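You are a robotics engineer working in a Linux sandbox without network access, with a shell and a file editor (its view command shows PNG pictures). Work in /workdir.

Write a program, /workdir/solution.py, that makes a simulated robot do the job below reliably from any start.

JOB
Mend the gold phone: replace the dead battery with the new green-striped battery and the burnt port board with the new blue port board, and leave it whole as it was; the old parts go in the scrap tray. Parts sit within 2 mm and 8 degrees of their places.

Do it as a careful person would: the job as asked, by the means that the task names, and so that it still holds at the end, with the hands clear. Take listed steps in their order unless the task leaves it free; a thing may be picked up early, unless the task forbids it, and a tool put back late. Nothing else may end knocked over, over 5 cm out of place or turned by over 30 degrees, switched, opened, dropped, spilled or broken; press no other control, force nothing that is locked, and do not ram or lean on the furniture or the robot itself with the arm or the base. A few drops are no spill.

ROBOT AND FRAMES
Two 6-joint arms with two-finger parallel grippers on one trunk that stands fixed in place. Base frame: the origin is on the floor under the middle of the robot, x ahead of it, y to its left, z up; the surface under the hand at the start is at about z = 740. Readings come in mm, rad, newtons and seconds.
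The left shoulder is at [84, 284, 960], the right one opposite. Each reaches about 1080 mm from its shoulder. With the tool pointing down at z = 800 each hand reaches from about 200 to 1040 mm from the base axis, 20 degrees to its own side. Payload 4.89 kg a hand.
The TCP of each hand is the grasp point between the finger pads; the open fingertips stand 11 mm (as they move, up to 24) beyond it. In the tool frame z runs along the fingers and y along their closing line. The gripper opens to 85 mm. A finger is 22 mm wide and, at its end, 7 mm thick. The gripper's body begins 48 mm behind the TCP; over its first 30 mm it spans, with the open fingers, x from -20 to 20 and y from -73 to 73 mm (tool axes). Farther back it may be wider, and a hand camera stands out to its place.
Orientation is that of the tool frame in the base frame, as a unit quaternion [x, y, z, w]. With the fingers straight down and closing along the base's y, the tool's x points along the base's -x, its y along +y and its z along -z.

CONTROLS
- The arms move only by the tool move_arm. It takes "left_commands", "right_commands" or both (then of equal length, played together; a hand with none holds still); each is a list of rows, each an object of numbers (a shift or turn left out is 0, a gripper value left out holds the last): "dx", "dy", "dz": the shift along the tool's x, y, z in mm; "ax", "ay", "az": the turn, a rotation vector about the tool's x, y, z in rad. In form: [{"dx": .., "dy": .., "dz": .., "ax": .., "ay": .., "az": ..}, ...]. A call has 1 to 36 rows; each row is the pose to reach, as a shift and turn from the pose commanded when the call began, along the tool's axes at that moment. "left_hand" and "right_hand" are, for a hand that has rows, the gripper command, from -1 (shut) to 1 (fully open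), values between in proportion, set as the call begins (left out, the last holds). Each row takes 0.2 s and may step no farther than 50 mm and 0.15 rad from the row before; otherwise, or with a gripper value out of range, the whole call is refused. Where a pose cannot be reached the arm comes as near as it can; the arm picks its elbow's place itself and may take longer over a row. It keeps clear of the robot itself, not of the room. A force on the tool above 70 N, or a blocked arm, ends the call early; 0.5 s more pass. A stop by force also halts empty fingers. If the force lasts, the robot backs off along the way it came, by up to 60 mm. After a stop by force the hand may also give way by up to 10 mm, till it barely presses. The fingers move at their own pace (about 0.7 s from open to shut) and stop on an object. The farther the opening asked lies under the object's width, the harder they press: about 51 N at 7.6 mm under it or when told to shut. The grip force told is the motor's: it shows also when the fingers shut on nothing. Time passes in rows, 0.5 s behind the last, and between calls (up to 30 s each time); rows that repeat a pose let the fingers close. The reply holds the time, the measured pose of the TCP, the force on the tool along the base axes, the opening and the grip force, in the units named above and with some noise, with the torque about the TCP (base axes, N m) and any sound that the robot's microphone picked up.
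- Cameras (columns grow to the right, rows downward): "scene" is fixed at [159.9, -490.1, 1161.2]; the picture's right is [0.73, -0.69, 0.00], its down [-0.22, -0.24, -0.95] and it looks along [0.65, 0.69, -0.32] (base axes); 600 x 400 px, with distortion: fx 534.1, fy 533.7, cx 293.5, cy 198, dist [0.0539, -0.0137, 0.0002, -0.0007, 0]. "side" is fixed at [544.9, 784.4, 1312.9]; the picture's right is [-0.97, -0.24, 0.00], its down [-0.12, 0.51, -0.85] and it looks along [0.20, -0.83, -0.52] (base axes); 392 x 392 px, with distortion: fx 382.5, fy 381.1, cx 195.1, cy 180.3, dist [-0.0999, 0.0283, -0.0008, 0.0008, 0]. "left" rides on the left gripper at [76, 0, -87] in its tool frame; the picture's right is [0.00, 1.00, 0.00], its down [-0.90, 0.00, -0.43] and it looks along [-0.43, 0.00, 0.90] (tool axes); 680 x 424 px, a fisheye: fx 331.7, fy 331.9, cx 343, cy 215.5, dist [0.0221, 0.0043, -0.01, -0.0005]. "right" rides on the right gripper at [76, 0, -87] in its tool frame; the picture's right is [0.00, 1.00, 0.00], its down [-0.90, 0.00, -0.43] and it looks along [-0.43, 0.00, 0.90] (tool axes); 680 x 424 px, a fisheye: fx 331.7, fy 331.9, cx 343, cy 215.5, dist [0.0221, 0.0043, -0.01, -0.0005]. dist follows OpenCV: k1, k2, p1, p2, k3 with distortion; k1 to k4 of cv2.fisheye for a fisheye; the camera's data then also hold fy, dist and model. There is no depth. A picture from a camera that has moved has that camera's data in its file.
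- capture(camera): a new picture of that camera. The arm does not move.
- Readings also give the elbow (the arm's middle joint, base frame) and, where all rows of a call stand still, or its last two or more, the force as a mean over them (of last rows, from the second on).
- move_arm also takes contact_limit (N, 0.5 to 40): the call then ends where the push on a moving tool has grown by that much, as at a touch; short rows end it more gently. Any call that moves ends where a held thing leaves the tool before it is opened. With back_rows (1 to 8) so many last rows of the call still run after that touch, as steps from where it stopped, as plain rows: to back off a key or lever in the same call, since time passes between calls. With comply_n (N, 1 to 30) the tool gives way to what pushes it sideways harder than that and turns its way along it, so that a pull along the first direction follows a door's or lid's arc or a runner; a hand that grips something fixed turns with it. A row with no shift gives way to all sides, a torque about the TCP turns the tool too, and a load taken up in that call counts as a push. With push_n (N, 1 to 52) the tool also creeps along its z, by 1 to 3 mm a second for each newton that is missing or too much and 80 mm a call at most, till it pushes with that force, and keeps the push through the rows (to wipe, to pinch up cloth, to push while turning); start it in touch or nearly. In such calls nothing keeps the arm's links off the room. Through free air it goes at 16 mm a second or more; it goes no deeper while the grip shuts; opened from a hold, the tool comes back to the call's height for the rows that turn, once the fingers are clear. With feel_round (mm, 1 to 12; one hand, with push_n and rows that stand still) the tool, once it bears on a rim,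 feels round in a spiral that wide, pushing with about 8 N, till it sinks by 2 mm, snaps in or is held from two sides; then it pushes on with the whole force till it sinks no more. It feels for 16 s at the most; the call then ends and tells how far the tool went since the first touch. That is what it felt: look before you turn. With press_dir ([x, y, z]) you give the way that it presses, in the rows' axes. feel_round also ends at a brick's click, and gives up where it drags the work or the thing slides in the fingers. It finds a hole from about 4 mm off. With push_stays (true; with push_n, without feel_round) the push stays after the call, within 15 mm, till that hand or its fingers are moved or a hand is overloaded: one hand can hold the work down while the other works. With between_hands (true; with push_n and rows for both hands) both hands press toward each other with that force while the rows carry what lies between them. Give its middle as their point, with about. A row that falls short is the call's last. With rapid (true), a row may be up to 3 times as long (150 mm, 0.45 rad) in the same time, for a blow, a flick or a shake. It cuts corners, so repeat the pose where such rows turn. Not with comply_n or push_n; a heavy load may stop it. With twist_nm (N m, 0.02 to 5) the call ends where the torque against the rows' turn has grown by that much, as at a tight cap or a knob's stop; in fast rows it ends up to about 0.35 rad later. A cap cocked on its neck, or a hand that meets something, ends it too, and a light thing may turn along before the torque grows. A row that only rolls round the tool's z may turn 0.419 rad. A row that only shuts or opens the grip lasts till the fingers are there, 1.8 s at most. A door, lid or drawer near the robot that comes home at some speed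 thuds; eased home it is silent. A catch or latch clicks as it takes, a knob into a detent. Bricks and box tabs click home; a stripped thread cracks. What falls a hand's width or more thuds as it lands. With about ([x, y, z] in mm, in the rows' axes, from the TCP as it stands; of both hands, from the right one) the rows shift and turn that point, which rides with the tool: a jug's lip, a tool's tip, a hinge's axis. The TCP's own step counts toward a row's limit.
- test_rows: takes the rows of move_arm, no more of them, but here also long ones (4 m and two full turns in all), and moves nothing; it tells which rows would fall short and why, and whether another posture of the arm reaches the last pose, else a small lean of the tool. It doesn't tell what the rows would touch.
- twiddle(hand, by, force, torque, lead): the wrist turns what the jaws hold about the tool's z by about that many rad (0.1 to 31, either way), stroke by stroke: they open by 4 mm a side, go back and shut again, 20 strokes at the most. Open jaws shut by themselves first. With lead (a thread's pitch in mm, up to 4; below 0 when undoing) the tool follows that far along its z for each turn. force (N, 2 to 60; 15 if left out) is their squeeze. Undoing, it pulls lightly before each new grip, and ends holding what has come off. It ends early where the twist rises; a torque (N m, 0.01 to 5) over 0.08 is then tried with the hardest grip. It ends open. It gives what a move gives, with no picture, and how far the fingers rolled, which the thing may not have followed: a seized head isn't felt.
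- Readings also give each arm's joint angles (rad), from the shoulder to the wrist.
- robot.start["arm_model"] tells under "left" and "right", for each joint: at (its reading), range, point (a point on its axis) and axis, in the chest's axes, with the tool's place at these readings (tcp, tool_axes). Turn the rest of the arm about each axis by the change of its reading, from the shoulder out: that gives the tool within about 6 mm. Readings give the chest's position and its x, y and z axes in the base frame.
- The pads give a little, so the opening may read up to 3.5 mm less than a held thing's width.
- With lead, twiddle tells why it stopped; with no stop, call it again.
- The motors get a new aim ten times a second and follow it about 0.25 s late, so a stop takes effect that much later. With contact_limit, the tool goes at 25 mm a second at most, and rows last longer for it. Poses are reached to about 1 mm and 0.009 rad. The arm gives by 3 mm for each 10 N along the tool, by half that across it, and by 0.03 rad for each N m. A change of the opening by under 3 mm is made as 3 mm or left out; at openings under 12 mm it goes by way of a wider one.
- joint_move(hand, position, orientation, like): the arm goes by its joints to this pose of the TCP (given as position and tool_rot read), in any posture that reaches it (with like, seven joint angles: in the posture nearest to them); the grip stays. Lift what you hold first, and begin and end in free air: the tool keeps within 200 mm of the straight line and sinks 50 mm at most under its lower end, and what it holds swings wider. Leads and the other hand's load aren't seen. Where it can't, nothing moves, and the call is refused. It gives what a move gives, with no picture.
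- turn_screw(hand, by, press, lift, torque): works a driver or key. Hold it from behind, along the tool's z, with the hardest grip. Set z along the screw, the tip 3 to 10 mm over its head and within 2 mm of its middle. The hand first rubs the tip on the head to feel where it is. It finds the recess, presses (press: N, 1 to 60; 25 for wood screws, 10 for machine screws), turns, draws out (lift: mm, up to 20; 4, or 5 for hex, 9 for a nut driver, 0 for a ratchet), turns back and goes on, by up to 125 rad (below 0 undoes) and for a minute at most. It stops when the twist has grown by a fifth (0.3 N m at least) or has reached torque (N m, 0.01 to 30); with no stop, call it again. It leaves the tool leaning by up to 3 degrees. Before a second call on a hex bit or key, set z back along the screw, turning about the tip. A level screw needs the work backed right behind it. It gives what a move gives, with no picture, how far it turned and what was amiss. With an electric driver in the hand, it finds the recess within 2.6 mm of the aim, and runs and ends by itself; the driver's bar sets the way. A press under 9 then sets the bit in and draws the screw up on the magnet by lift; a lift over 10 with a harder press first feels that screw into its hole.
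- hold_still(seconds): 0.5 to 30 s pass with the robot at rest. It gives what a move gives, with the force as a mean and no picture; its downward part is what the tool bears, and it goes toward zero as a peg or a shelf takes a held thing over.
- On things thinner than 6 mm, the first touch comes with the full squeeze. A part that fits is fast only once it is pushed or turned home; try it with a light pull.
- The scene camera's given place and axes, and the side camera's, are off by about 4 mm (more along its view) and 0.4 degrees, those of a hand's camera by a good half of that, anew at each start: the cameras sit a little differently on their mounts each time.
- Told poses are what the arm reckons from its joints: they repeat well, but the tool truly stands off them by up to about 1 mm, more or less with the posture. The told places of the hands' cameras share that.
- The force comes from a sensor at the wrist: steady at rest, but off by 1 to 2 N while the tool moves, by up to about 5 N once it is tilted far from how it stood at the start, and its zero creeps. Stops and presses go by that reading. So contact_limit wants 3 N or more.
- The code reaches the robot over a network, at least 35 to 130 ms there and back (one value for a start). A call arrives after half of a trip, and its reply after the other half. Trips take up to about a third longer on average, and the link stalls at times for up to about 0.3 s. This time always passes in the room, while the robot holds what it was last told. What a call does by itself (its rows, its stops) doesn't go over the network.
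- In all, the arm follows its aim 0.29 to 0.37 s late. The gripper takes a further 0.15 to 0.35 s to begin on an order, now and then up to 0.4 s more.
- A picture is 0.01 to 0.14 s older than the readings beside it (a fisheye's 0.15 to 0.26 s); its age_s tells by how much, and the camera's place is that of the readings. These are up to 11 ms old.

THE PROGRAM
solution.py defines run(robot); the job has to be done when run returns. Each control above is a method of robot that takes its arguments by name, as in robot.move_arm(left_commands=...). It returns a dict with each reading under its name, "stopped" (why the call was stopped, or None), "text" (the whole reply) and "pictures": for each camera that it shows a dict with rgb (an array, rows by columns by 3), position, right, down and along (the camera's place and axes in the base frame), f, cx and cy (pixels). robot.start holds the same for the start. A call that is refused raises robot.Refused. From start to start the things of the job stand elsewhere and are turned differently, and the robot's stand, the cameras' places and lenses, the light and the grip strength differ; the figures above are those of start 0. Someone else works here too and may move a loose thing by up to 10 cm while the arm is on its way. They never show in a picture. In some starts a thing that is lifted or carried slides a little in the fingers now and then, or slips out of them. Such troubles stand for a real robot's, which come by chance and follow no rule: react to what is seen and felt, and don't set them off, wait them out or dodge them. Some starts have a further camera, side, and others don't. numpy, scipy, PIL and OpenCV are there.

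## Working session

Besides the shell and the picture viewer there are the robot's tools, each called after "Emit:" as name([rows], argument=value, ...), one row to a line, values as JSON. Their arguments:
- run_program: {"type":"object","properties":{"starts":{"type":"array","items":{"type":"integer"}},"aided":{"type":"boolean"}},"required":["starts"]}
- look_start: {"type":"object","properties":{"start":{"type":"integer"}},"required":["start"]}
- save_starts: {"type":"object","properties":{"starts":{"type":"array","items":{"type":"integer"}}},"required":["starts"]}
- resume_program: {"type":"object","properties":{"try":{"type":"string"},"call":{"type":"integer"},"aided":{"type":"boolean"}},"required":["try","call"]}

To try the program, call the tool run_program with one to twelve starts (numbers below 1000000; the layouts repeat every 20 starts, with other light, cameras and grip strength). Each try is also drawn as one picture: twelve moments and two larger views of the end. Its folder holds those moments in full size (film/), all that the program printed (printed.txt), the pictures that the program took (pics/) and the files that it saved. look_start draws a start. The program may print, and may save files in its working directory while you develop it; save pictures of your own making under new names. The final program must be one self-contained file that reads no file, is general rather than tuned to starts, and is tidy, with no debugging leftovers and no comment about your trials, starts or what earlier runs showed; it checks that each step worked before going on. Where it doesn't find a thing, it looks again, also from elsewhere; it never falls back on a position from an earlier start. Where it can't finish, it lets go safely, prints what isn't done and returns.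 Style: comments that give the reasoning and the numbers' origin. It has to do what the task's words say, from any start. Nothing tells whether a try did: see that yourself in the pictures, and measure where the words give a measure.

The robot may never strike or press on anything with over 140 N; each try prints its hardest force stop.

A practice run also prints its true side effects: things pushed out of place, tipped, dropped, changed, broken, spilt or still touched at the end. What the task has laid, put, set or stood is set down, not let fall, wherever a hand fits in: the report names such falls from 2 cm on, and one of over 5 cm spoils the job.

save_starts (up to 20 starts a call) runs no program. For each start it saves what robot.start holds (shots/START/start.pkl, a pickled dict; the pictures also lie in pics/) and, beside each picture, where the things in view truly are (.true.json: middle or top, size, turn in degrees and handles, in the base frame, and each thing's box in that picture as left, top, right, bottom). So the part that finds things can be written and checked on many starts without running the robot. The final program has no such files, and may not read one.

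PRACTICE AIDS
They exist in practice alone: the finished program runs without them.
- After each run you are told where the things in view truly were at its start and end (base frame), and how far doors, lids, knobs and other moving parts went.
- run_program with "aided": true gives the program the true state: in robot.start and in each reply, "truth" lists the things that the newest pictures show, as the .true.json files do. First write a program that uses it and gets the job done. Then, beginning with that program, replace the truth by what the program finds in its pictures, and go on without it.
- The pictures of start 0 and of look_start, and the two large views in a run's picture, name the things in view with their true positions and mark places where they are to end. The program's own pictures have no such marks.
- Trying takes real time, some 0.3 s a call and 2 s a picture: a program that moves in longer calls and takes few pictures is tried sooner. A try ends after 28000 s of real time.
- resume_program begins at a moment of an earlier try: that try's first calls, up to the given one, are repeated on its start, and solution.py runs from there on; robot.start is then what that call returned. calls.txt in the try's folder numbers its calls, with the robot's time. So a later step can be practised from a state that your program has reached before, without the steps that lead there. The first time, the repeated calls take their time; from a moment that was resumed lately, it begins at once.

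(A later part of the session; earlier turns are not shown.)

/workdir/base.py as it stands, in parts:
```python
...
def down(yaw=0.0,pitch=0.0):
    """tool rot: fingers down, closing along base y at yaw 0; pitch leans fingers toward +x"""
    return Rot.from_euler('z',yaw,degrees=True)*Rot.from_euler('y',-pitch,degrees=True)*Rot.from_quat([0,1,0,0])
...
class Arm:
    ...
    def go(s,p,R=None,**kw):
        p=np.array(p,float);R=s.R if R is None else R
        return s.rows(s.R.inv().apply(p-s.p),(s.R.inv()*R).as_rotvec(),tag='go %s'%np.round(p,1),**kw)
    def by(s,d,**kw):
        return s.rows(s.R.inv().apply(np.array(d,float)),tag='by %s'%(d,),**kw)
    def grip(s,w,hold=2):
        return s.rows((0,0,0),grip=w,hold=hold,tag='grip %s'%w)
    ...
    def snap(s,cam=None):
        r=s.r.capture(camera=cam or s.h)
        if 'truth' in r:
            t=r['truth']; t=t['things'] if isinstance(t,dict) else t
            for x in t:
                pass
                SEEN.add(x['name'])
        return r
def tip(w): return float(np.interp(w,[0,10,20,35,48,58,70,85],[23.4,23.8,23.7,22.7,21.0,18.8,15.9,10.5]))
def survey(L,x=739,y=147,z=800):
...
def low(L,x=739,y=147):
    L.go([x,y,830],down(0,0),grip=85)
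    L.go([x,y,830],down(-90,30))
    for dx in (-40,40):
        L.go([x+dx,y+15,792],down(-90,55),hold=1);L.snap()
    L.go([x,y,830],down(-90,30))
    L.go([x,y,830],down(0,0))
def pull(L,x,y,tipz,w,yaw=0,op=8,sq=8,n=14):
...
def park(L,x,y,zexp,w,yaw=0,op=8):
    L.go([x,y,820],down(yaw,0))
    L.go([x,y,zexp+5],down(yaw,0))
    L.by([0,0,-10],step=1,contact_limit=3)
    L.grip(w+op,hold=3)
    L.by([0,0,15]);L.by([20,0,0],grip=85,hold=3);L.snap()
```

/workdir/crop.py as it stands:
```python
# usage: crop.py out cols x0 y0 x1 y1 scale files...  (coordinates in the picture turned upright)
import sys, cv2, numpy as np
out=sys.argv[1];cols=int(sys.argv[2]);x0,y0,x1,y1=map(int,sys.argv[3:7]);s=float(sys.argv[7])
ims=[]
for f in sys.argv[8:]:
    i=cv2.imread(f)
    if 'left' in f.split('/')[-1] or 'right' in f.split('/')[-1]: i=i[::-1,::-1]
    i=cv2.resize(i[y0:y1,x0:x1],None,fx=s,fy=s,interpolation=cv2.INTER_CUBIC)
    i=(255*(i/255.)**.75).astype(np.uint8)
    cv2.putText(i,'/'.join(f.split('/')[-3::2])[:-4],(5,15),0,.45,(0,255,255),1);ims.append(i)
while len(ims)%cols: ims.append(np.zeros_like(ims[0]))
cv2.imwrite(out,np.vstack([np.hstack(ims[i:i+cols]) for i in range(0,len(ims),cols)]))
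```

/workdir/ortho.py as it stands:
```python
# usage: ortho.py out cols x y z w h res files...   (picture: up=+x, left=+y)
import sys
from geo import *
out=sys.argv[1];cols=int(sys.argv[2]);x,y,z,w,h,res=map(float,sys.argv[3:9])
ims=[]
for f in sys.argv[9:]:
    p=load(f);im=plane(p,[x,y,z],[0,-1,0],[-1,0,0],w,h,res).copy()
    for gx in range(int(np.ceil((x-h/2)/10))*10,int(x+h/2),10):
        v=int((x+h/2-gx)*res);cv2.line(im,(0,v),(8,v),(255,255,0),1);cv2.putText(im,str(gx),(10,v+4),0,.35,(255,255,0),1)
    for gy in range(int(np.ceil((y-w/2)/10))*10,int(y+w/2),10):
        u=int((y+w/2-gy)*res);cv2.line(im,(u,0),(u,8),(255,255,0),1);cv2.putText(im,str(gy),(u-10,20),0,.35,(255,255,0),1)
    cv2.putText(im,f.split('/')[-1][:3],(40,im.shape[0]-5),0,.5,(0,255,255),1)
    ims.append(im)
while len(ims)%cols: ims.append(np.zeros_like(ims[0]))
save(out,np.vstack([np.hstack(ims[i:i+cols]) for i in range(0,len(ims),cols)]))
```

View /workdir/tmp/m2.png

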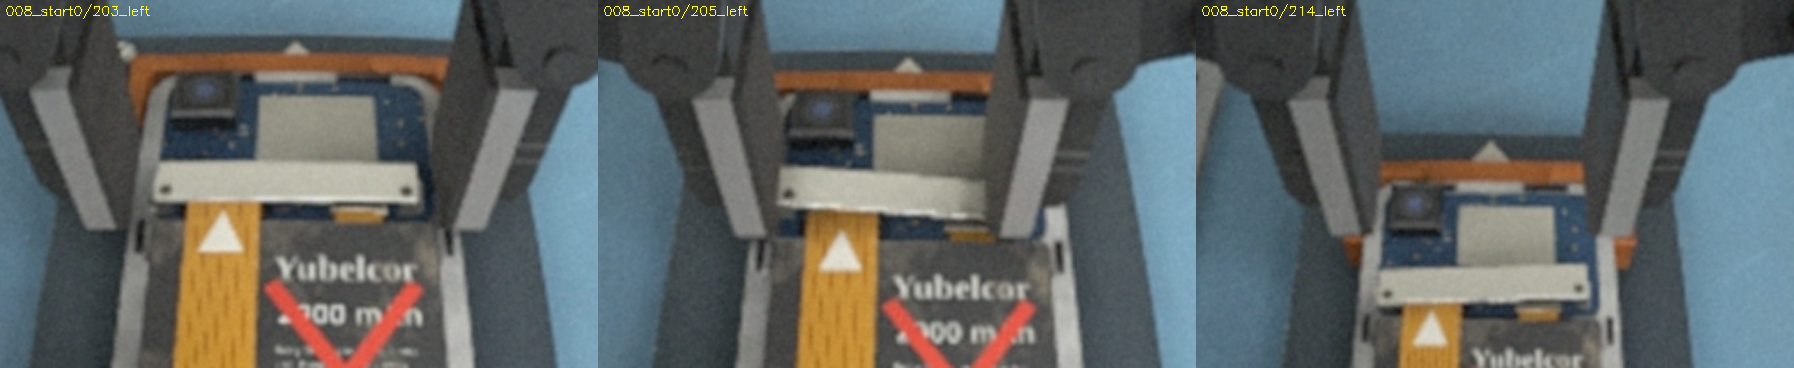

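```bash
cd /workdir; cat > main.py <<'E'
def run(robot):
    L=Arm(robot,'left')
    pull(L,777.7,148,765.7,45)
    park(L,600,300,741+tip(45),45)
    L.go([580,300,780],down(0,55),hold=1);L.snap()
    L.go([600,300,820],down(0,0))
    survey(L)
    low(L)
    L.go([700,147,800],down(0,0))
E
cat base.py main.py > solution.py
```

```text
(no output)
```

Emit:
resume_program(try="007_start0", call=163, aided=true)

```text
start 0: the program ran to its end; ended at 287 s after 49 calls; force stops 0; side effects: none; picture: runs/009_start0/film.png
truly, at the start (base frame, mm): green-striped battery middle [670.0, 27.0, 755.0], turned -100.0 degrees; blue port board middle [650.0, -64.0, 755.0], turned -100.0 degrees; phone mid frame middle [739.0, 147.0, 765.0], turned -90.0 degrees; gold back shell middle [739.0, 147.0, 767.0], turned -90.0 degrees; scrap top [825.0, -62.0, 744.0], turned -112.0 degrees; rubber press pad middle [677.0, -382.0, 757.0], turned -90.0 degrees; ribbed rest middle [759.0, 347.0, 745.0], turned -90.0 degrees; new display middle [572.0, -382.0, 753.0], turned 180.0 degrees; display rest middle [622.0, -382.0, 746.0], turned -90.0 degrees; spares rest middle [658.0, -19.0, 746.0], turned -100.0 degrees; yellow sim card middle [681.0, 575.0, 753.0], turned -90.0 degrees; coin motor middle [754.0, 567.0, 755.0], turned -90.0 degrees; scrap tray middle [825.0, -62.0, 752.0], turned -112.0 degrees; white torch module middle [754.0, 619.0, 755.0], turned -90.0 degrees; steel board shield middle [831.0, 575.0, 755.0], turned -90.0 degrees; ringer speaker middle [681.0, 647.0, 755.0], turned -90.0 degrees
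truly, at the end (base frame, mm): green-striped battery middle [670.0, 27.0, 755.0], turned -100.0 degrees; blue port board middle [650.0, -64.0, 755.0], turned -100.0 degrees; steel buzzer motor middle [690.0, 134.0, 766.0], turned -90.0 degrees; phone mid frame middle [739.0, 147.0, 765.0], turned -90.0 degrees; orange ribbon bridge middle [733.0, 159.0, 767.0], turned -90.0 degrees; steel retainer middle [593.0, 300.0, 742.0], turned -91.0 degrees; black board guard middle [819.0, 330.0, 753.0], turned -90.0 degrees; loudspeaker unit middle [680.0, 330.0, 753.0], turned -90.0 degrees; gold back shell middle [759.0, 420.0, 754.0], turned -90.0 degrees; dead battery middle [737.0, 147.0, 765.0], turned -90.0 degrees; burnt port board middle [690.0, 147.0, 766.0], turned -90.0 degrees; scrap top [825.0, -62.0, 744.0], turned -112.0 degrees; spares rest middle [658.0, -19.0, 746.0], turned -100.0 degrees; ribbed rest middle [759.0, 347.0, 745.0], turned -90.0 degrees; scrap tray middle [825.0, -62.0, 752.0], turned -112.0 degrees; leaflet middle [1032.0, 147.0, 873.0], turned -90.0 degrees
52.8 0.0 stop False t 241.7
l by [0, 0, 15] -> [600.1, 299.5, 777.6] F [-0.4, -0.5, -0.6] T [0.05, -0.04, 0.0] w 52.8 0.0 stop False t 242.7
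l by [20, 0, 0] -> [620.4, 300.2, 777.5] F [-0.4, -0.3, -0.1] T [0.03, -0.06, 0.0] w 84.8 0.1 stop False t 244.2
l go [580. 300. 780.] -> [579.6, 299.6, 779.9] F [-1.6, -1.0, 1.2] T [0.05, 0.04, 0.14] w 84.8 0.2 stop False t 246.9
l go [600. 300. 820.] -> [600.2, 300.0, 820.3] F [0.3, -0.1, -0.5] T [0.01, 0.04, 0.0] w 84.8 0.0 stop False t 249.3
l go [739. 147. 820.] -> [739.3, 146.8, 820.0] F [-0.1, 0.2, -0.3] T [-0.03, -0.01, 0.0] w 84.8 0.0 stop False t 251.3
l go [729. 147. 790.] -> [729.4, 147.1, 790.5] F [-0.1, -0.1, 0.1] T [0.01, -0.02, 0.01] w 84.8 0.1 stop False t 252.4
l go [774. 147. 790.] -> [773.4, 146.8, 789.5] F [-0.5, -0.3, -0.5] T [0.03, -0.06, 0.0] w 84.8 0.0 stop False t 253.9
l go [819. 147. 790.] -> [818.8, 147.4, 790.4] F [-0.5, -0.1, -0.7] T [0.0, -0.08, 0.01] w 84.8 0.0 stop False t 255.3
l go [694. 167. 790.] -> [694.6, 167.1, 790.0] F [0.8, -0.4, -0.2] T [0.06, 0.1, 0.01] w 84.8 0.0 stop False t 259.0
l go [779. 167. 790.] -> [778.7, 166.9, 790.1] F [-0.3, -0.1, -0.6] T [0.01, -0.05, 0.01] w 84.8 0.0 stop False t 260.6
l go [739. 147. 820.] -> [739.8, 147.3, 820.1] F [0.2, 0.2, -0.5] T [-0.03, 0.02, 0.01] w 84.8 0.1 stop False t 264.1
l go [694. 127. 790.] -> [693.8, 126.7, 790.2] F [-0.2, -0.1, -0.3] T [0.01, -0.03, 0.02] w 84.8 0.1 stop False t 267.6
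l go [779. 127. 790.] -> [778.4, 127.5, 789.7] F [-0.5, 0.2, -0.1] T [-0.04, -0.08, 0.03] w 84.8 0.2 stop False t 269.3
l go [739. 147. 820.] -> [739.3, 146.7, 819.8] F [0.2, -0.3, -0.6] T [0.06, 0.03, 0.01] w 84.8 0.0 stop False t 272.7
l go [739. 147. 830.] -> [738.5, 147.4, 830.0] F [0.0, -0.3, -0.5] T [0.02, 0.0, 0.0] w 84.8 0.1 stop False t 273.7
l go [739. 147. 830.] -> [739.3, 146.6, 829.9] F [0.3, -0.2, 1.9] T [0.16, 0.02, -0.02] w 84.8 0.0 stop False t 277.0
l go [699. 162. 792.] -> [698.7, 161.6, 792.6] F [0.9, -0.8, 4.7] T [0.61, 0.02, -0.08] w 84.8 0.1 stop False t 278.7
l go [779. 162. 792.] -> [779.3, 161.6, 791.8] F [0.4, -0.6, 4.6] T [0.57, -0.01, -0.03] w 84.8 0.1 stop False t 280.4
l go [739. 147. 830.] -> [739.1, 147.6, 830.2] F [1.2, 0.1, 2.0] T [0.14, 0.12, -0.08] w 84.8 0.0 stop False t 282.1
l go [739. 147. 830.] -> [738.2, 146.8, 829.5] F [-0.1, -0.4, 0.0] T [0.06, 0.0, 0.01] w 84.8 0.0 stop False t 285.4
l go [700. 147. 800.] -> [700.0, 146.8, 800.4] F [0.1, -0.1, 0.1] T [0.01, 0.01, 0.02] w 84.8 0.1 stop False t 286.7
```

```bash
cd /workdir; head -16 runs/009_start0/printed.txt | cut -c1-130; P=runs/009_start0/pics; F=($(ls $P/*_left.png)); python3 crop.py tmp/m2.png 3 210 70 470 230 2.3 ${F[1]} ${F[2]} ${F[4]} ${F[-2]} ${F[-1]} ${F[3]}; python3 ortho.py tmp/m.png 4 739 147 768 70 136 6 ${F[-9]} ${F[-7]} ${F[-5]} ${F[-3]}
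```

```text
l go [777.7 148.  810. ] -> [777.5, 147.5, 810.1] F [-0.2, -0.3, -0.8] T [0.03, -0.04, 0.01] w 52.8 0.1 stop False t 223.9
l go [777.7 148.  791.1] -> [778.3, 148.3, 791.4] F [0.3, 0.0, 0.2] T [-0.01, 0.04, 0.02] w 52.8 0.0 stop False t 225.0
l go [777.7 148.  787.1] -> [777.7, 147.6, 786.8] F [-0.1, -0.4, 0.5] T [0.05, -0.02, 0.01] w 52.8 0.0 stop False t 226.1
l go [777.7 148.  787.1] -> [777.7, 147.6, 786.7] F [0.0, -0.6, 0.2] T [0.08, 0.0, 0.02] w 52.8 0.2 stop False t 227.3
l grip 37 -> [777.3, 148.3, 787.2] F [0.0, -0.4, 0.1] T [0.04, -0.01, 0.02] w 44.9 49.3 stop False t 229.5
   >> heard: pop
l by [0, 0, 1.5] -> [777.2, 148.4, 787.2] F [-0.4, 0.0, -2.3] T [0.02, -0.02, 0.02] w 44.9 49.8 stop False t 230.6
   >> heard: snap
l by [0, 0, 1.5] -> [777.2, 148.4, 787.3] F [0.3, -0.5, -7.8] T [0.02, -0.06, 0.02] w 44.9 49.9 stop False t 231.5
l by [0, 0, 1.5] -> [777.2, 148.4, 787.3] F [-0.5, -0.5, -11.4] T [0.03, -0.12, 0.02] w 44.9 49.4 stop False t 232.5
l by [0, 0, 1.5] -> [777.8, 148.8, 793.2] F [0.3, -0.4, -0.5] T [0.05, 0.04, 0.01] w 44.9 49.5 stop False t 233.4
   >> heard: pop
l by [0, 0, 30] -> [777.5, 149.0, 822.9] F [0.0, -0.2, -0.8] T [0.02, -0.01, 0.0] w 44.9 50.2 stop False t 234.4
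l go [600. 300. 820.] -> [599.7, 299.4, 819.4] F [0.3, -0.1, -0.3] T [0.01, 0.04, 0.01] w 44.9 49.6 stop False t 236.4
l go [600.  300.  767.4] -> [599.9, 299.4, 767.5] F [-0.1, 0.0, 0.2] T [-0.01, -0.02, 0.01] w 44.9 50.2 stop False t 237.6
l by [0, 0, -10] -> [600.3, 299.3, 762.4] F [0.2, -0.1, 0.7] T [-0.01, 0.02, 0.01] w 44.9 50.2 stop True t 240.0
```

View /workdir/tmp/m2.png

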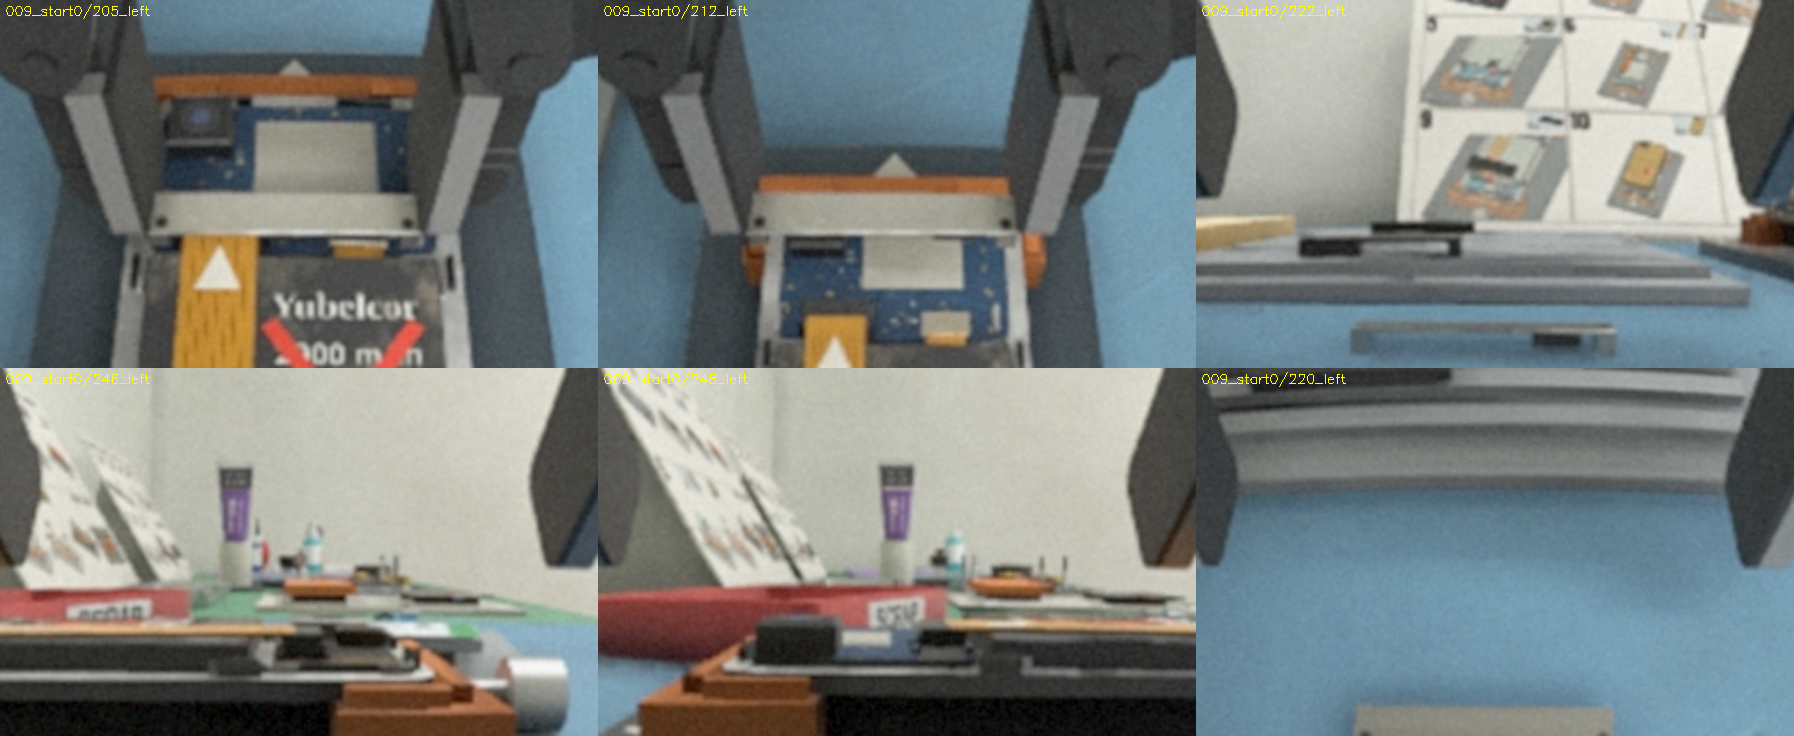

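View /workdir/tmp/m.png

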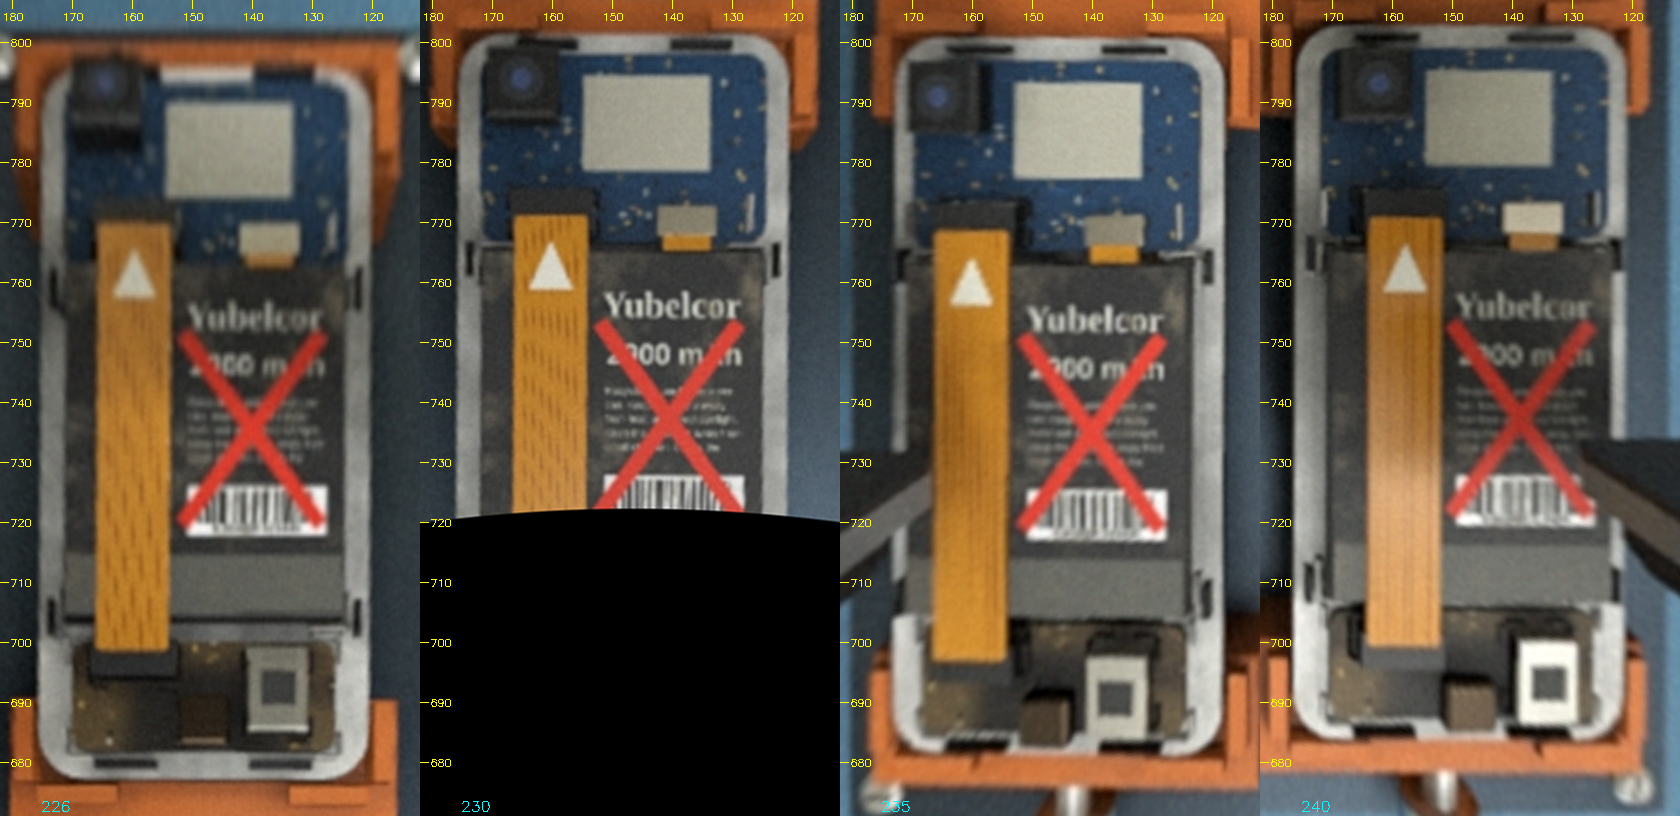

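```bash
cd /workdir; cat >> base.py <<'E'
def lift(L,n=14):
    z0=L.p[2]
    for i in range(n):
        r=L.by([0,0,1.5])
        if L.p[2]>z0+3: break
    L.by([0,0,30]);L.snap()
E
cat > main.py <<'E'
def run(robot):
    L=Arm(robot,'left')
    L.go([733,159,800],down(0,0),grip=18,hold=3)
    L.go([733,159,795],down(0,0),hold=1)
    L.by([0,0,-6],step=.5,contact_limit=3);L.snap()
    L.grip(4,hold=4);L.snap()
    lift(L)
    park(L,560,300,743.5+tip(12),12)
    L.go([500,300,780],down(0,55),hold=1);L.snap()
    L.go([600,300,820],down(0,0))
    survey(L)
    L.go([700,147,800],down(0,0))
E
cat base.py main.py > solution.py
```

```text
(no output)
```

Emit:
resume_program(try="009_start0", call=212, aided=true)

```text
start 0: the program ran to its end; ended at 340 s after 39 calls; force stops 0; side effects: none; picture: runs/010_start0/film.png
truly, at the start (base frame, mm): green-striped battery middle [670.0, 27.0, 755.0], turned -100.0 degrees; blue port board middle [650.0, -64.0, 755.0], turned -100.0 degrees; phone mid frame middle [739.0, 147.0, 765.0], turned -90.0 degrees; gold back shell middle [739.0, 147.0, 767.0], turned -90.0 degrees; scrap top [825.0, -62.0, 744.0], turned -112.0 degrees; rubber press pad middle [677.0, -382.0, 757.0], turned -90.0 degrees; ribbed rest middle [759.0, 347.0, 745.0], turned -90.0 degrees; new display middle [572.0, -382.0, 753.0], turned 180.0 degrees; display rest middle [622.0, -382.0, 746.0], turned -90.0 degrees; spares rest middle [658.0, -19.0, 746.0], turned -100.0 degrees; yellow sim card middle [681.0, 575.0, 753.0], turned -90.0 degrees; coin motor middle [754.0, 567.0, 755.0], turned -90.0 degrees; scrap tray middle [825.0, -62.0, 752.0], turned -112.0 degrees; white torch module middle [754.0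, 619.0, 755.0], turned -90.0 degrees; steel board shield middle [831.0, 575.0, 755.0], turned -90.0 degrees; ringer speaker middle [681.0, 647.0, 755.0], turned -90.0 degrees
truly, at the end (base frame, mm): green-striped battery middle [670.0, 27.0, 755.0], turned -100.0 degrees; blue port board middle [650.0, -64.0, 755.0], turned -100.0 degrees; steel buzzer motor middle [690.0, 134.0, 766.0], turned -90.0 degrees; phone mid frame middle [739.0, 147.0, 765.0], turned -90.0 degrees; orange ribbon bridge middle [733.0, 159.0, 767.0], turned -90.0 degrees; steel retainer middle [593.0, 300.0, 742.0], turned -91.0 degrees; black board guard middle [819.0, 330.0, 753.0], turned -90.0 degrees; loudspeaker unit middle [680.0, 330.0, 753.0], turned -90.0 degrees; gold back shell middle [759.0, 420.0, 754.0], turned -90.0 degrees; dead battery middle [737.0, 147.0, 765.0], turned -90.0 degrees; burnt port board middle [690.0, 147.0, 766.0], turned -90.0 degrees; scrap top [825.0, -62.0, 744.0], turned -112.0 degrees; spares rest middle [658.0, -19.0, 746.0], turned -100.0 degrees; ribbed rest middle [759.0, 347.0, 745.0], turned -90.0 degrees; scrap tray middle [825.0, -62.0, 752.0], turned -112.0 degrees; leaflet middle [1032.0, 147.0, 873.0], turned -90.0 degrees
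-0.12, 0.01] w 4.0 0.1 stop False t 298.6
l by [0, 0, 30] -> [733.6, 159.1, 825.7] F [-0.6, 0.1, -0.7] T [-0.02, -0.07, 0.01] w 4.0 0.1 stop False t 299.5
l go [560. 300. 820.] -> [559.1, 299.9, 820.1] F [-0.1, -0.3, -0.2] T [0.06, -0.03, 0.02] w 4.0 0.0 stop False t 301.6
l go [560.  300.  772.3] -> [560.7, 300.4, 772.7] F [-0.5, -0.1, 0.2] T [0.0, -0.08, 0.01] w 4.0 0.0 stop False t 302.7
l by [0, 0, -10] -> [560.5, 300.3, 763.9] F [-0.4, -0.4, 0.8] T [0.05, -0.07, 0.02] w 4.0 0.0 stop True t 305.8
   >> stopped in row 11 (left hand): the force on the tool changed by as much as was asked; the commanded pose now l
l grip 20 -> [560.6, 300.3, 763.9] F [-0.3, -0.3, 0.4] T [0.04, -0.07, 0.02] w 19.9 0.0 stop False t 307.9
l by [0, 0, 15] -> [560.5, 300.2, 779.3] F [-0.3, 0.0, -1.1] T [-0.01, -0.06, 0.0] w 19.9 0.1 stop False t 308.9
l by [20, 0, 0] -> [580.3, 300.3, 778.2] F [-1.0, -0.5, -0.2] T [0.06, -0.15, 0.01] w 85.2 0.0 stop False t 310.4
l go [500. 300. 780.] -> [500.0, 299.6, 780.7] F [-2.1, -1.1, 1.6] T [0.06, 0.04, 0.16] w 85.2 0.0 stop False t 313.1
l go [600. 300. 820.] -> [599.8, 300.8, 819.7] F [-0.6, -0.2, -0.3] T [0.01, -0.09, 0.0] w 85.2 0.0 stop False t 315.5
l go [739. 147. 820.] -> [738.9, 146.1, 820.2] F [-0.4, 0.3, -0.6] T [-0.07, -0.06, 0.0] w 85.2 0.1 stop False t 317.5
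l go [729. 147. 790.] -> [729.1, 147.3, 790.8] F [-0.1, -0.2, 0.5] T [0.02, 0.0, 0.03] w 85.2 0.0 stop False t 318.7
l go [774. 147. 790.] -> [774.3, 147.3, 790.2] F [-0.7, -0.1, 0.1] T [-0.01, -0.11, 0.01] w 85.2 0.0 stop False t 320.1
l go [819. 147. 790.] -> [818.3, 146.4, 789.6] F [-0.7, -0.1, 0.0] T [-0.01, -0.09, 0.02] w 85.2 0.2 stop False t 321.6
l go [694. 167. 790.] -> [694.4, 166.5, 789.6] F [0.5, -0.3, -0.2] T [0.06, 0.07, 0.01] w 85.2 0.2 stop False t 325.2
l go [779. 167. 790.] -> [778.8, 167.6, 789.9] F [-0.9, -0.2, -0.2] T [0.02, -0.12, 0.01] w 85.2 0.1 stop False t 326.9
l go [739. 147. 820.] -> [739.7, 146.7, 820.1] F [0.1, -0.5, 0.2] T [0.07, 0.0, 0.01] w 85.2 0.0 stop False t 330.4
l go [694. 127. 790.] -> [694.1, 127.2, 790.1] F [-0.2, -0.2, 0.2] T [0.03, -0.03, 0.03] w 85.2 0.1 stop False t 334.0
l go [779. 127. 790.] -> [778.4, 127.1, 789.6] F [-0.5, -0.3, 0.1] T [0.02, -0.07, 0.02] w 85.2 0.1 stop False t 335.6
l go [739. 147. 820.] -> [739.5, 147.0, 820.2] F [-0.2, -0.8, 0.1] T [0.12, -0.02, 0.01] w 85.2 0.1 stop False t 339.1
l go [700. 147. 800.] -> [699.3, 146.6, 799.4] F [-0.2, 0.3, 0.8] T [-0.04, -0.02, 0.01] w 85.2 0.1 stop False t 340.3
```

```bash
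cd /workdir; head -12 runs/010_start0/printed.txt | cut -c1-130
cat > main.py <<'E'
def run(robot):
    L=Arm(robot,'left')
    L.go([733,164,800],down(-90,0),grip=85,hold=3)
    L.go([733,164,783],down(-90,0),hold=1)
    L.go([733,164,765.6+tip(81)],down(-90,0),hold=1);L.snap()
    L.grip(76,hold=4);L.snap()
    lift(L)
    L.go([560,300,820],down(-90,0))
    L.go([560,300,742+tip(81)+5],down(-90,0))
    L.by([0,0,-10],step=1,contact_limit=3)
    L.grip(85,hold=3)
    L.by([0,0,25]);L.snap()
    L.go([560,330,780],down(-90,55),hold=1);L.snap()
    L.go([600,300,820],down(0,0))
    L.go([710,147,790],down(0,0),hold=1);L.snap()
    L.go([810,147,790],down(0,0),hold=1);L.snap()
    L.go([700,147,800],down(0,0))
E
cat base.py main.py > solution.py
```

```text
l go [733. 159. 800.] -> [733.4, 158.9, 799.6] F [-0.3, 0.2, -0.5] T [-0.03, -0.06, 0.02] w 18.0 0.1 stop False t 288.2
l go [733. 159. 795.] -> [733.0, 158.9, 795.1] F [-0.6, -0.3, 0.2] T [0.05, -0.08, 0.02] w 18.0 0.0 stop False t 289.4
l by [0, 0, -6] -> [733.3, 159.2, 791.1] F [-0.5, 0.0, 1.0] T [-0.01, -0.03, 0.02] w 18.0 0.0 stop True t 292.6
   >> stopped in row 13 (left hand): the force on the tool changed by as much as was asked; the commanded pose now l
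l grip 4 -> [733.2, 159.0, 791.6] F [-0.3, -0.9, 2.3] T [0.02, -0.03, 0.02] w 0.0 40.7 stop False t 295.6
l by [0, 0, 1.5] -> [733.3, 159.1, 792.7] F [-0.1, -0.4, -0.3] T [0.05, -0.02, 0.02] w 0.0 11.5 stop True t 296.7
   >> stopped in row 1 (left hand): the held thing left the tool; the commanded pose is now the measured one
l by [0, 0, 1.5] -> [733.1, 159.0, 793.7] F [-0.4, -0.4, -0.4] T [0.04, -0.05, 0.01] w 4.0 0.1 stop False t 297.6
l by [0, 0, 1.5] -> [733.0, 159.1, 795.9] F [-0.8, -0.2, -0.6] T [0.03, -0.12, 0.01] w 4.0 0.1 stop False t 298.6
l by [0, 0, 30] -> [733.6, 159.1, 825.7] F [-0.6, 0.1, -0.7] T [-0.02, -0.07, 0.01] w 4.0 0.1 stop False t 299.5
l go [560. 300. 820.] -> [559.1, 299.9, 820.1] F [-0.1, -0.3, -0.2] T [0.06, -0.03, 0.02] w 4.0 0.0 stop False t 301.6
l go [560.  300.  772.3] -> [560.7, 300.4, 772.7] F [-0.5, -0.1, 0.2] T [0.0, -0.08, 0.01] w 4.0 0.0 stop False t 302.7
```

Emit:
resume_program(try="009_start0", call=212, aided=true)

```text
start 0: the program ran to its end; ended at 318 s after 25 calls; force stops 0; side effects: none; picture: runs/011_start0/film.png
truly, at the start (base frame, mm): green-striped battery middle [670.0, 27.0, 755.0], turned -100.0 degrees; blue port board middle [650.0, -64.0, 755.0], turned -100.0 degrees; phone mid frame middle [739.0, 147.0, 765.0], turned -90.0 degrees; gold back shell middle [739.0, 147.0, 767.0], turned -90.0 degrees; scrap top [825.0, -62.0, 744.0], turned -112.0 degrees; rubber press pad middle [677.0, -382.0, 757.0], turned -90.0 degrees; ribbed rest middle [759.0, 347.0, 745.0], turned -90.0 degrees; new display middle [572.0, -382.0, 753.0], turned 180.0 degrees; display rest middle [622.0, -382.0, 746.0], turned -90.0 degrees; spares rest middle [658.0, -19.0, 746.0],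 turned -100.0 degrees; yellow sim card middle [681.0, 575.0, 753.0], turned -90.0 degrees; coin motor middle [754.0, 567.0, 755.0], turned -90.0 degrees; scrap tray middle [825.0, -62.0, 752.0], turned -112.0 degrees; white torch module middle [754.0, 619.0, 755.0], turned -90.0 degrees; steel board shield middle [831.0, 575.0, 755.0], turned -90.0 degrees; ringer speaker middle [681.0, 647.0, 755.0], turned -90.0 degrees
truly, at the end (base frame, mm): green-striped battery middle [670.0, 27.0, 755.0], turned -100.0 degrees; blue port board middle [650.0, -64.0, 755.0], turned -100.0 degrees; steel buzzer motor middle [691.0, 134.0, 766.0], turned -90.0 degrees; phone mid frame middle [739.0, 147.0, 765.0], turned -90.0 degrees; orange ribbon bridge middle [560.0, 296.0, 744.0], turned -90.0 degrees; steel retainer middle [593.0, 300.0, 742.0], turned -91.0 degrees; black board guard middle [819.0, 330.0, 753.0], turned -90.0 degrees; loudspeaker unit middle [680.0, 330.0, 753.0], turned -90.0 degrees; gold back shell middle [759.0, 420.0, 754.0], turned -90.0 degrees; dead battery middle [737.0, 147.0, 765.0], turned -90.0 degrees; burnt port board middle [690.0, 147.0, 766.0], turned -90.0 degrees; scrap top [825.0, -62.0, 744.0], turned -112.0 degrees; spares rest middle [658.0, -19.0, 746.0], turned -100.0 degrees; ribbed rest middle [759.0, 347.0, 745.0], turned -90.0 degrees; scrap tray middle [825.0, -62.0, 752.0], turned -112.0 degrees; leaflet middle [1032.0, 147.0, 873.0], turned -90.0 degrees
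l go [733. 164. 800.] -> [733.6, 163.8, 799.7] F [-0.5, -0.1, -0.3] T [-0.02, -0.09, 0.01] w 84.8 0.1 stop False t 290.6
l go [733. 164. 783.] -> [732.9, 164.4, 783.1] F [-0.4, 0.1, 0.6] T [-0.02, -0.06, 0.02] w 84.8 0.0 stop False t 291.8
l go [733.  164.  777.5] -> [732.6, 163.6, 777.3] F [-0.4, -0.1, 0.3] T [0.01, -0.06, 0.03] w 84.8 0.0 stop False t 292.9
l grip 76 -> [732.6, 163.6, 777.7] F [-0.4, -0.2, 0.3] T [0.02, -0.06, 0.03] w 80.8 20.2 stop False t 295.4
l by [0, 0, 1.5] -> [732.6, 163.6, 777.7] F [-0.1, -0.4, -2.5] T [0.04, -0.08, 0.03] w 80.8 19.6 stop False t 296.4
l by [0, 0, 1.5] -> [732.6, 163.5, 777.7] F [0.1, -0.5, -5.4] T [0.03, -0.05, 0.03] w 80.8 19.3 stop False t 297.4
l by [0, 0, 1.5] -> [732.9, 163.7, 782.0] F [-0.6, -0.2, -0.5] T [0.03, -0.08, 0.02] w 80.8 20.0 stop False t 298.4
   >> heard: pop
l by [0, 0, 30] -> [732.3, 163.6, 811.3] F [-0.4, 0.4, -0.5] T [-0.06, -0.05, 0.01] w 80.8 19.9 stop False t 299.3
l go [560. 300. 820.] -> [560.8, 300.5, 820.4] F [0.1, -0.7, 0.1] T [0.1, 0.0, 0.01] w 80.8 20.2 stop False t 301.4
l go [560.  300.  758.9] -> [559.7, 300.3, 758.6] F [-0.3, 0.1, 0.3] T [-0.03, -0.03, 0.02] w 80.8 20.4 stop False t 302.5
l by [0, 0, -10] -> [560.2, 300.5, 757.5] F [-0.2, -0.3, 0.2] T [0.05, -0.05, 0.03] w 80.8 20.1 stop True t 304.0
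   >> stopped in row 4 (left hand): the force on the tool changed by as much as was asked; the commanded pose now li
l grip 85 -> [560.2, 300.5, 757.5] F [-0.2, -0.4, 0.1] T [0.06, -0.04, 0.02] w 85.2 0.1 stop False t 305.7
l by [0, 0, 25] -> [560.1, 300.6, 782.0] F [-0.2, -0.4, -0.7] T [0.05, -0.03, 0.0] w 85.2 0.0 stop False t 306.7
l go [560. 330. 780.] -> [560.4, 330.3, 780.2] F [0.7, -1.2, 4.6] T [0.62, 0.0, -0.06] w 85.2 0.0 stop False t 309.3
l go [600. 300. 820.] -> [599.7, 298.7, 820.4] F [-0.7, -0.1, -0.4] T [0.0, -0.1, 0.0] w 85.2 0.1 stop False t 313.0
l go [710. 147. 790.] -> [710.0, 147.3, 789.6] F [-0.9, 0.1, -0.3] T [-0.03, -0.11, 0.01] w 85.2 0.2 stop False t 314.9
l go [810. 147. 790.] -> [809.5, 147.6, 789.3] F [-0.1, -0.1, -0.1] T [0.0, -0.02, 0.01] w 85.2 0.1 stop False t 316.6
l go [700. 147. 800.] -> [700.0, 147.6, 800.0] F [-0.4, -0.3, -0.1] T [0.05, -0.06, 0.01] w 85.2 0.0 stop False t 318.1
```

```bash
cd /workdir; cat > main.py <<'E'
def run(robot):
    L=Arm(robot,'left')
    pull(L,735,147,764.7,48)
    L.go([825,-62,820],down(-22,0))
    L.go([825,-62,772],down(-22,0))
    L.by([0,0,-10],step=1,contact_limit=3)
    L.grip(56,hold=3);L.by([0,0,50]);L.snap()
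    L.go([739,147,820],down(0,0))
    L.go([730,147,790],down(0,0),grip=85,hold=3);L.snap()
    L.go([700,147,785],down(0,30),hold=1);L.snap()
    pull(L,690.5,130.5,765.4,14,yaw=-90,op=5)
    park(L,560,220,741+tip(14),14,yaw=-90,op=6)
    survey(L)
    low(L)
    L.go([700,147,800],down(0,0))
E
cat base.py main.py > solution.py; tail -1 runs/011_start0/calls.txt
```

```text
237 318.1 s move_arm
```

Emit:
resume_program(try="011_start0", call=237, aided=true)

```text
start 0: the program ran to its end; ended at 405 s after 67 calls; force stops 0; side effects: none; picture: runs/012_start0/film.png
truly, at the start (base frame, mm): green-striped battery middle [670.0, 27.0, 755.0], turned -100.0 degrees; blue port board middle [650.0, -64.0, 755.0], turned -100.0 degrees; phone mid frame middle [739.0, 147.0, 765.0], turned -90.0 degrees; gold back shell middle [739.0, 147.0, 767.0], turned -90.0 degrees; scrap top [825.0, -62.0, 744.0], turned -112.0 degrees; rubber press pad middle [677.0, -382.0, 757.0], turned -90.0 degrees; ribbed rest middle [759.0, 347.0, 745.0], turned -90.0 degrees; new display middle [572.0, -382.0, 753.0], turned 180.0 degrees; display rest middle [622.0, -382.0, 746.0], turned -90.0 degrees; spares rest middle [658.0, -19.0, 746.0], turned -100.0 degrees; yellow sim card middle [681.0, 575.0, 753.0], turned -90.0 degrees; coin motor middle [754.0, 567.0, 755.0], turned -90.0 degrees; scrap tray middle [825.0, -62.0, 752.0], turned -112.0 degrees; white torch module middle [754.0, 619.0, 755.0], turned -90.0 degrees; steel board shield middle [831.0, 575.0, 755.0], turned -90.0 degrees; ringer speaker middle [681.0, 647.0, 755.0], turned -90.0 degrees
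truly, at the end (base frame, mm): green-striped battery middle [670.0, 27.0, 755.0], turned -100.0 degrees; blue port board middle [650.0, -64.0, 755.0], turned -100.0 degrees; steel buzzer motor middle [560.0, 232.0, 742.0], turned -90.0 degrees; phone mid frame middle [739.0, 147.0, 765.0], turned -90.0 degrees; orange ribbon bridge middle [560.0, 296.0, 744.0], turned -90.0 degrees; steel retainer middle [593.0, 300.0, 742.0], turned -91.0 degrees; black board guard middle [819.0, 330.0, 753.0], turned -90.0 degrees; loudspeaker unit middle [680.0, 330.0, 753.0], turned -90.0 degrees; gold back shell middle [759.0, 420.0, 754.0], turned -90.0 degrees; dead battery middle [827.0, -62.0, 746.0], turned -112.0 degrees; burnt port board middle [690.0, 147.0, 766.0], turned -90.0 degrees; scrap top [825.0, -62.0, 744.0], turned -112.0 degrees; spares rest middle [658.0, -19.0, 746.0], turned -100.0 degrees; ribbed rest middle [759.0, 347.0, 745.0], turned -90.0 degrees; scrap tray middle [825.0, -62.0, 752.0], turned -112.0 degrees; leaflet middle [1032.0, 147.0, 873.0], turned -90.0 degrees
06, 0.01] w 13.9 38.6 stop True t 361.2
   >> stopped in row 9 (left hand): the force on the tool changed by as much as was asked; the commanded pose now li
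l grip 20 -> [559.9, 220.6, 765.1] F [-0.5, 0.0, 0.4] T [-0.01, -0.08, 0.02] w 19.9 0.1 stop False t 363.1
l by [0, 0, 15] -> [560.1, 220.5, 779.9] F [-0.7, 0.0, -0.4] T [0.0, -0.1, 0.01] w 19.9 0.1 stop False t 364.0
l by [20, 0, 0] -> [579.9, 220.6, 780.0] F [-1.0, -0.1, 0.4] T [0.0, -0.14, 0.0] w 85.2 0.0 stop False t 366.2
l go [739. 147. 820.] -> [738.7, 147.4, 821.1] F [-0.7, -0.1, 0.0] T [-0.01, -0.1, 0.0] w 85.2 0.1 stop False t 369.7
l go [729. 147. 790.] -> [729.6, 147.4, 790.3] F [-0.2, -0.2, 0.3] T [0.02, -0.04, 0.02] w 85.2 0.1 stop False t 370.9
l go [774. 147. 790.] -> [773.6, 147.1, 789.4] F [-0.8, -0.2, 0.4] T [0.01, -0.12, 0.0] w 85.2 0.1 stop False t 372.4
l go [819. 147. 790.] -> [818.5, 146.5, 789.6] F [-0.6, 0.1, 0.0] T [-0.04, -0.08, 0.0] w 85.2 0.1 stop False t 373.9
l go [694. 167. 790.] -> [694.7, 167.9, 789.9] F [-0.1, -0.4, 0.1] T [0.06, -0.02, 0.01] w 85.2 0.1 stop False t 377.6
l go [779. 167. 790.] -> [778.7, 167.3, 790.1] F [-0.8, -0.2, 0.3] T [0.01, -0.11, 0.0] w 85.2 0.1 stop False t 379.2
l go [739. 147. 820.] -> [739.2, 146.2, 820.4] F [-0.3, -0.2, -0.3] T [0.03, -0.05, -0.01] w 85.2 0.1 stop False t 382.7
l go [694. 127. 790.] -> [694.2, 127.8, 789.5] F [0.2, -0.1, 0.1] T [0.01, 0.02, 0.01] w 85.2 0.0 stop False t 386.2
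l go [779. 127. 790.] -> [779.4, 126.6, 789.9] F [-0.9, 0.0, -0.1] T [-0.02, -0.12, 0.01] w 85.2 0.0 stop False t 387.9
l go [739. 147. 820.] -> [738.8, 146.7, 820.7] F [-0.2, -0.4, -0.2] T [0.07, -0.04, 0.0] w 85.2 0.0 stop False t 391.4
l go [739. 147. 830.] -> [738.9, 146.8, 829.5] F [-0.5, -0.1, -0.4] T [0.0, -0.06, 0.0] w 85.2 0.2 stop False t 392.3
l go [739. 147. 830.] -> [738.8, 147.6, 829.8] F [0.5, -0.3, 2.5] T [0.2, 0.02, -0.03] w 85.2 0.1 stop False t 395.6
l go [699. 162. 792.] -> [699.3, 161.6, 792.3] F [0.5, -1.1, 5.2] T [0.68, 0.0, -0.05] w 85.2 0.1 stop False t 397.4
l go [779. 162. 792.] -> [778.6, 161.4, 791.1] F [0.3, -0.3, 5.1] T [0.59, -0.03, -0.02] w 85.2 0.0 stop False t 398.8
l go [739. 147. 830.] -> [738.9, 147.9, 830.2] F [-0.1, 0.1, 2.7] T [0.17, -0.05, 0.02] w 85.2 0.1 stop False t 400.5
l go [739. 147. 830.] -> [739.0, 146.3, 829.4] F [-0.4, -0.2, 0.3] T [0.01, -0.04, 0.02] w 85.2 0.1 stop False t 403.9
l go [700. 147. 800.] -> [700.3, 147.5, 800.5] F [-0.1, -0.3, 0.4] T [0.05, -0.03, 0.03] w 85.2 0.0 stop False t 405.0
```

```bash
cd /workdir; head -44 runs/012_start0/printed.txt | cut -c1-125 | grep -v "l go \[7[0-9][0-9]. 147"; P=runs/012_start0/pics; F=($(ls $P/*_left.png)); echo ${#F[@]}; python3 crop.py tmp/m2.png 3 210 70 470 230 2.3 ${F[5]} ${F[6]} ${F[7]} ${F[8]} ${F[-2]} ${F[-1]}; python3 ortho.py tmp/m.png 4 739 147 764 70 136 6 ${F[-9]} ${F[-7]} ${F[-6]} ${F[-4]}
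```

```text
l go [735.  147.  789.7] -> [734.9, 146.8, 790.1] F [-0.3, -0.1, 0.1] T [0.0, -0.05, 0.02] w 56.4 0.0 stop False t 320.5
l go [735.  147.  785.7] -> [735.0, 146.9, 785.8] F [-0.1, -0.4, 0.7] T [0.05, -0.03, 0.02] w 56.4 0.0 stop False t 321.7
l go [735.  147.  785.7] -> [735.1, 146.8, 786.0] F [-0.4, -0.3, 0.6] T [0.04, -0.07, 0.02] w 56.4 0.2 stop False t 322.8
l grip 40 -> [735.0, 146.9, 786.1] F [-0.4, -0.4, 0.7] T [0.04, -0.06, 0.02] w 48.0 39.8 stop False t 325.1
l by [0, 0, 1.5] -> [735.0, 146.8, 786.9] F [-0.4, 0.0, -0.1] T [-0.02, -0.07, 0.02] w 48.0 39.7 stop False t 326.2
l by [0, 0, 1.5] -> [734.9, 146.8, 788.8] F [-0.6, 0.0, -0.4] T [-0.01, -0.09, 0.01] w 48.0 39.5 stop False t 327.1
l by [0, 0, 1.5] -> [734.9, 146.7, 790.4] F [-0.6, -0.1, -0.6] T [0.01, -0.09, 0.01] w 48.0 38.9 stop False t 328.1
l by [0, 0, 30] -> [734.9, 146.9, 819.9] F [-0.9, 0.5, -0.5] T [-0.07, -0.12, 0.0] w 48.0 38.9 stop False t 329.0
l go [825. -62. 820.] -> [825.2, -62.3, 820.4] F [-0.7, 0.6, -0.6] T [-0.11, -0.11, 0.02] w 48.0 39.2 stop False t 331.1
l go [825. -62. 772.] -> [825.5, -61.6, 772.5] F [-0.5, -0.1, 0.1] T [0.0, -0.07, 0.03] w 48.0 38.2 stop False t 332.2
l by [0, 0, -10] -> [825.1, -61.6, 767.2] F [-0.6, -0.5, 1.4] T [0.09, -0.03, 0.03] w 48.0 39.3 stop True t 334.6
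   >> stopped in row 9 (left hand): the force on the tool changed by as much as was asked; the commanded pose now li
l grip 56 -> [825.1, -61.6, 767.2] F [-0.6, -0.3, 0.5] T [0.04, -0.09, 0.02] w 56.4 0.1 stop False t 336.5
l by [0, 0, 50] -> [825.6, -61.7, 817.2] F [-0.1, -0.2, -0.8] T [0.02, -0.02, 0.01] w 56.4 0.1 stop False t 337.7
l go [690.5 130.5 810. ] -> [690.2, 130.4, 810.2] F [-0.5, -0.1, 0.0] T [0.01, -0.07, 0.02] w 19.6 0.1 stop False t 347.3
l go [690.5 130.5 793.2] -> [690.9, 130.3, 792.9] F [-0.5, 0.2, 0.8] T [-0.04, -0.07, 0.03] w 19.6 0.0 stop False t 348.4
l go [690.5 130.5 789.2] -> [690.1, 131.1, 789.0] F [-0.2, -0.2, 0.7] T [0.03, -0.01, 0.03] w 19.6 0.0 stop False t 349.6
l go [690.5 130.5 789.2] -> [690.8, 130.3, 789.2] F [-0.5, 0.0, 0.0] T [-0.01, -0.08, 0.02] w 19.6 0.1 stop False t 350.7
l grip 6 -> [690.9, 130.3, 789.4] F [-0.5, -0.2, 0.5] T [-0.01, -0.09, 0.01] w 13.9 38.8 stop False t 353.0
l by [0, 0, 1.5] -> [690.8, 130.6, 790.3] F [-0.3, 0.0, 0.1] T [0.0, -0.04, 0.01] w 13.9 38.7 stop False t 354.0
l by [0, 0, 1.5] -> [691.0, 130.5, 792.5] F [-0.6, 0.0, -0.1] T [-0.02, -0.08, 0.0] w 13.9 38.6 stop False t 355.0
l by [0, 0, 30] -> [690.1, 129.9, 822.2] F [-0.3, -0.6, 0.0] T [0.07, -0.05, 0.01] w 13.9 38.5 stop False t 355.9
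l go [560. 220. 820.] -> [560.8, 219.8, 819.8] F [0.0, -0.3, 0.3] T [0.04, -0.02, 0.03] w 13.9 39.2 stop False t 357.7
l go [560.  220.  769.8] -> [560.3, 220.5, 770.2] F [-0.1, -0.3, 0.5] T [0.04, -0.01, 0.04] w 13.9 38.8 stop False t 358.9
l by [0, 0, -10] -> [559.9, 220.5, 765.1] F [-0.5, -0.2, 1.0] T [0.0, -0.06, 0.01] w 13.9 38.6 stop True t 361.2
   >> stopped in row 9 (left hand): the force on the tool changed by as much as was asked; the commanded pose now li
l grip 20 -> [559.9, 220.6, 765.1] F [-0.5, 0.0, 0.4] T [-0.01, -0.08, 0.02] w 19.9 0.1 stop False t 363.1
l by [0, 0, 15] -> [560.1, 220.5, 779.9] F [-0.7, 0.0, -0.4] T [0.0, -0.1, 0.01] w 19.9 0.1 stop False t 364.0
l by [20, 0, 0] -> [579.9, 220.6, 780.0] F [-1.0, -0.1, 0.4] T [0.0, -0.14, 0.0] w 85.2 0.0 stop False t 366.2
l go [819. 147. 790.] -> [818.5, 146.5, 789.6] F [-0.6, 0.1, 0.0] T [-0.04, -0.08, 0.0] w 85.2 0.1 stop False t 373.9
l go [694. 167. 790.] -> [694.7, 167.9, 789.9] F [-0.1, -0.4, 0.1] T [0.06, -0.02, 0.01] w 85.2 0.1 stop False t 377.6
l go [779. 167. 790.] -> [778.7, 167.3, 790.1] F [-0.8, -0.2, 0.3] T [0.01, -0.11, 0.0] w 85.2 0.1 stop False t 379.2
l go [694. 127. 790.] -> [694.2, 127.8, 789.5] F [0.2, -0.1, 0.1] T [0.01, 0.02, 0.01] w 85.2 0.0 stop False t 386.2
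l go [779. 127. 790.] -> [779.4, 126.6, 789.9] F [-0.9, 0.0, -0.1] T [-0.02, -0.12, 0.01] w 85.2 0.0 stop False t 387.9
19
```

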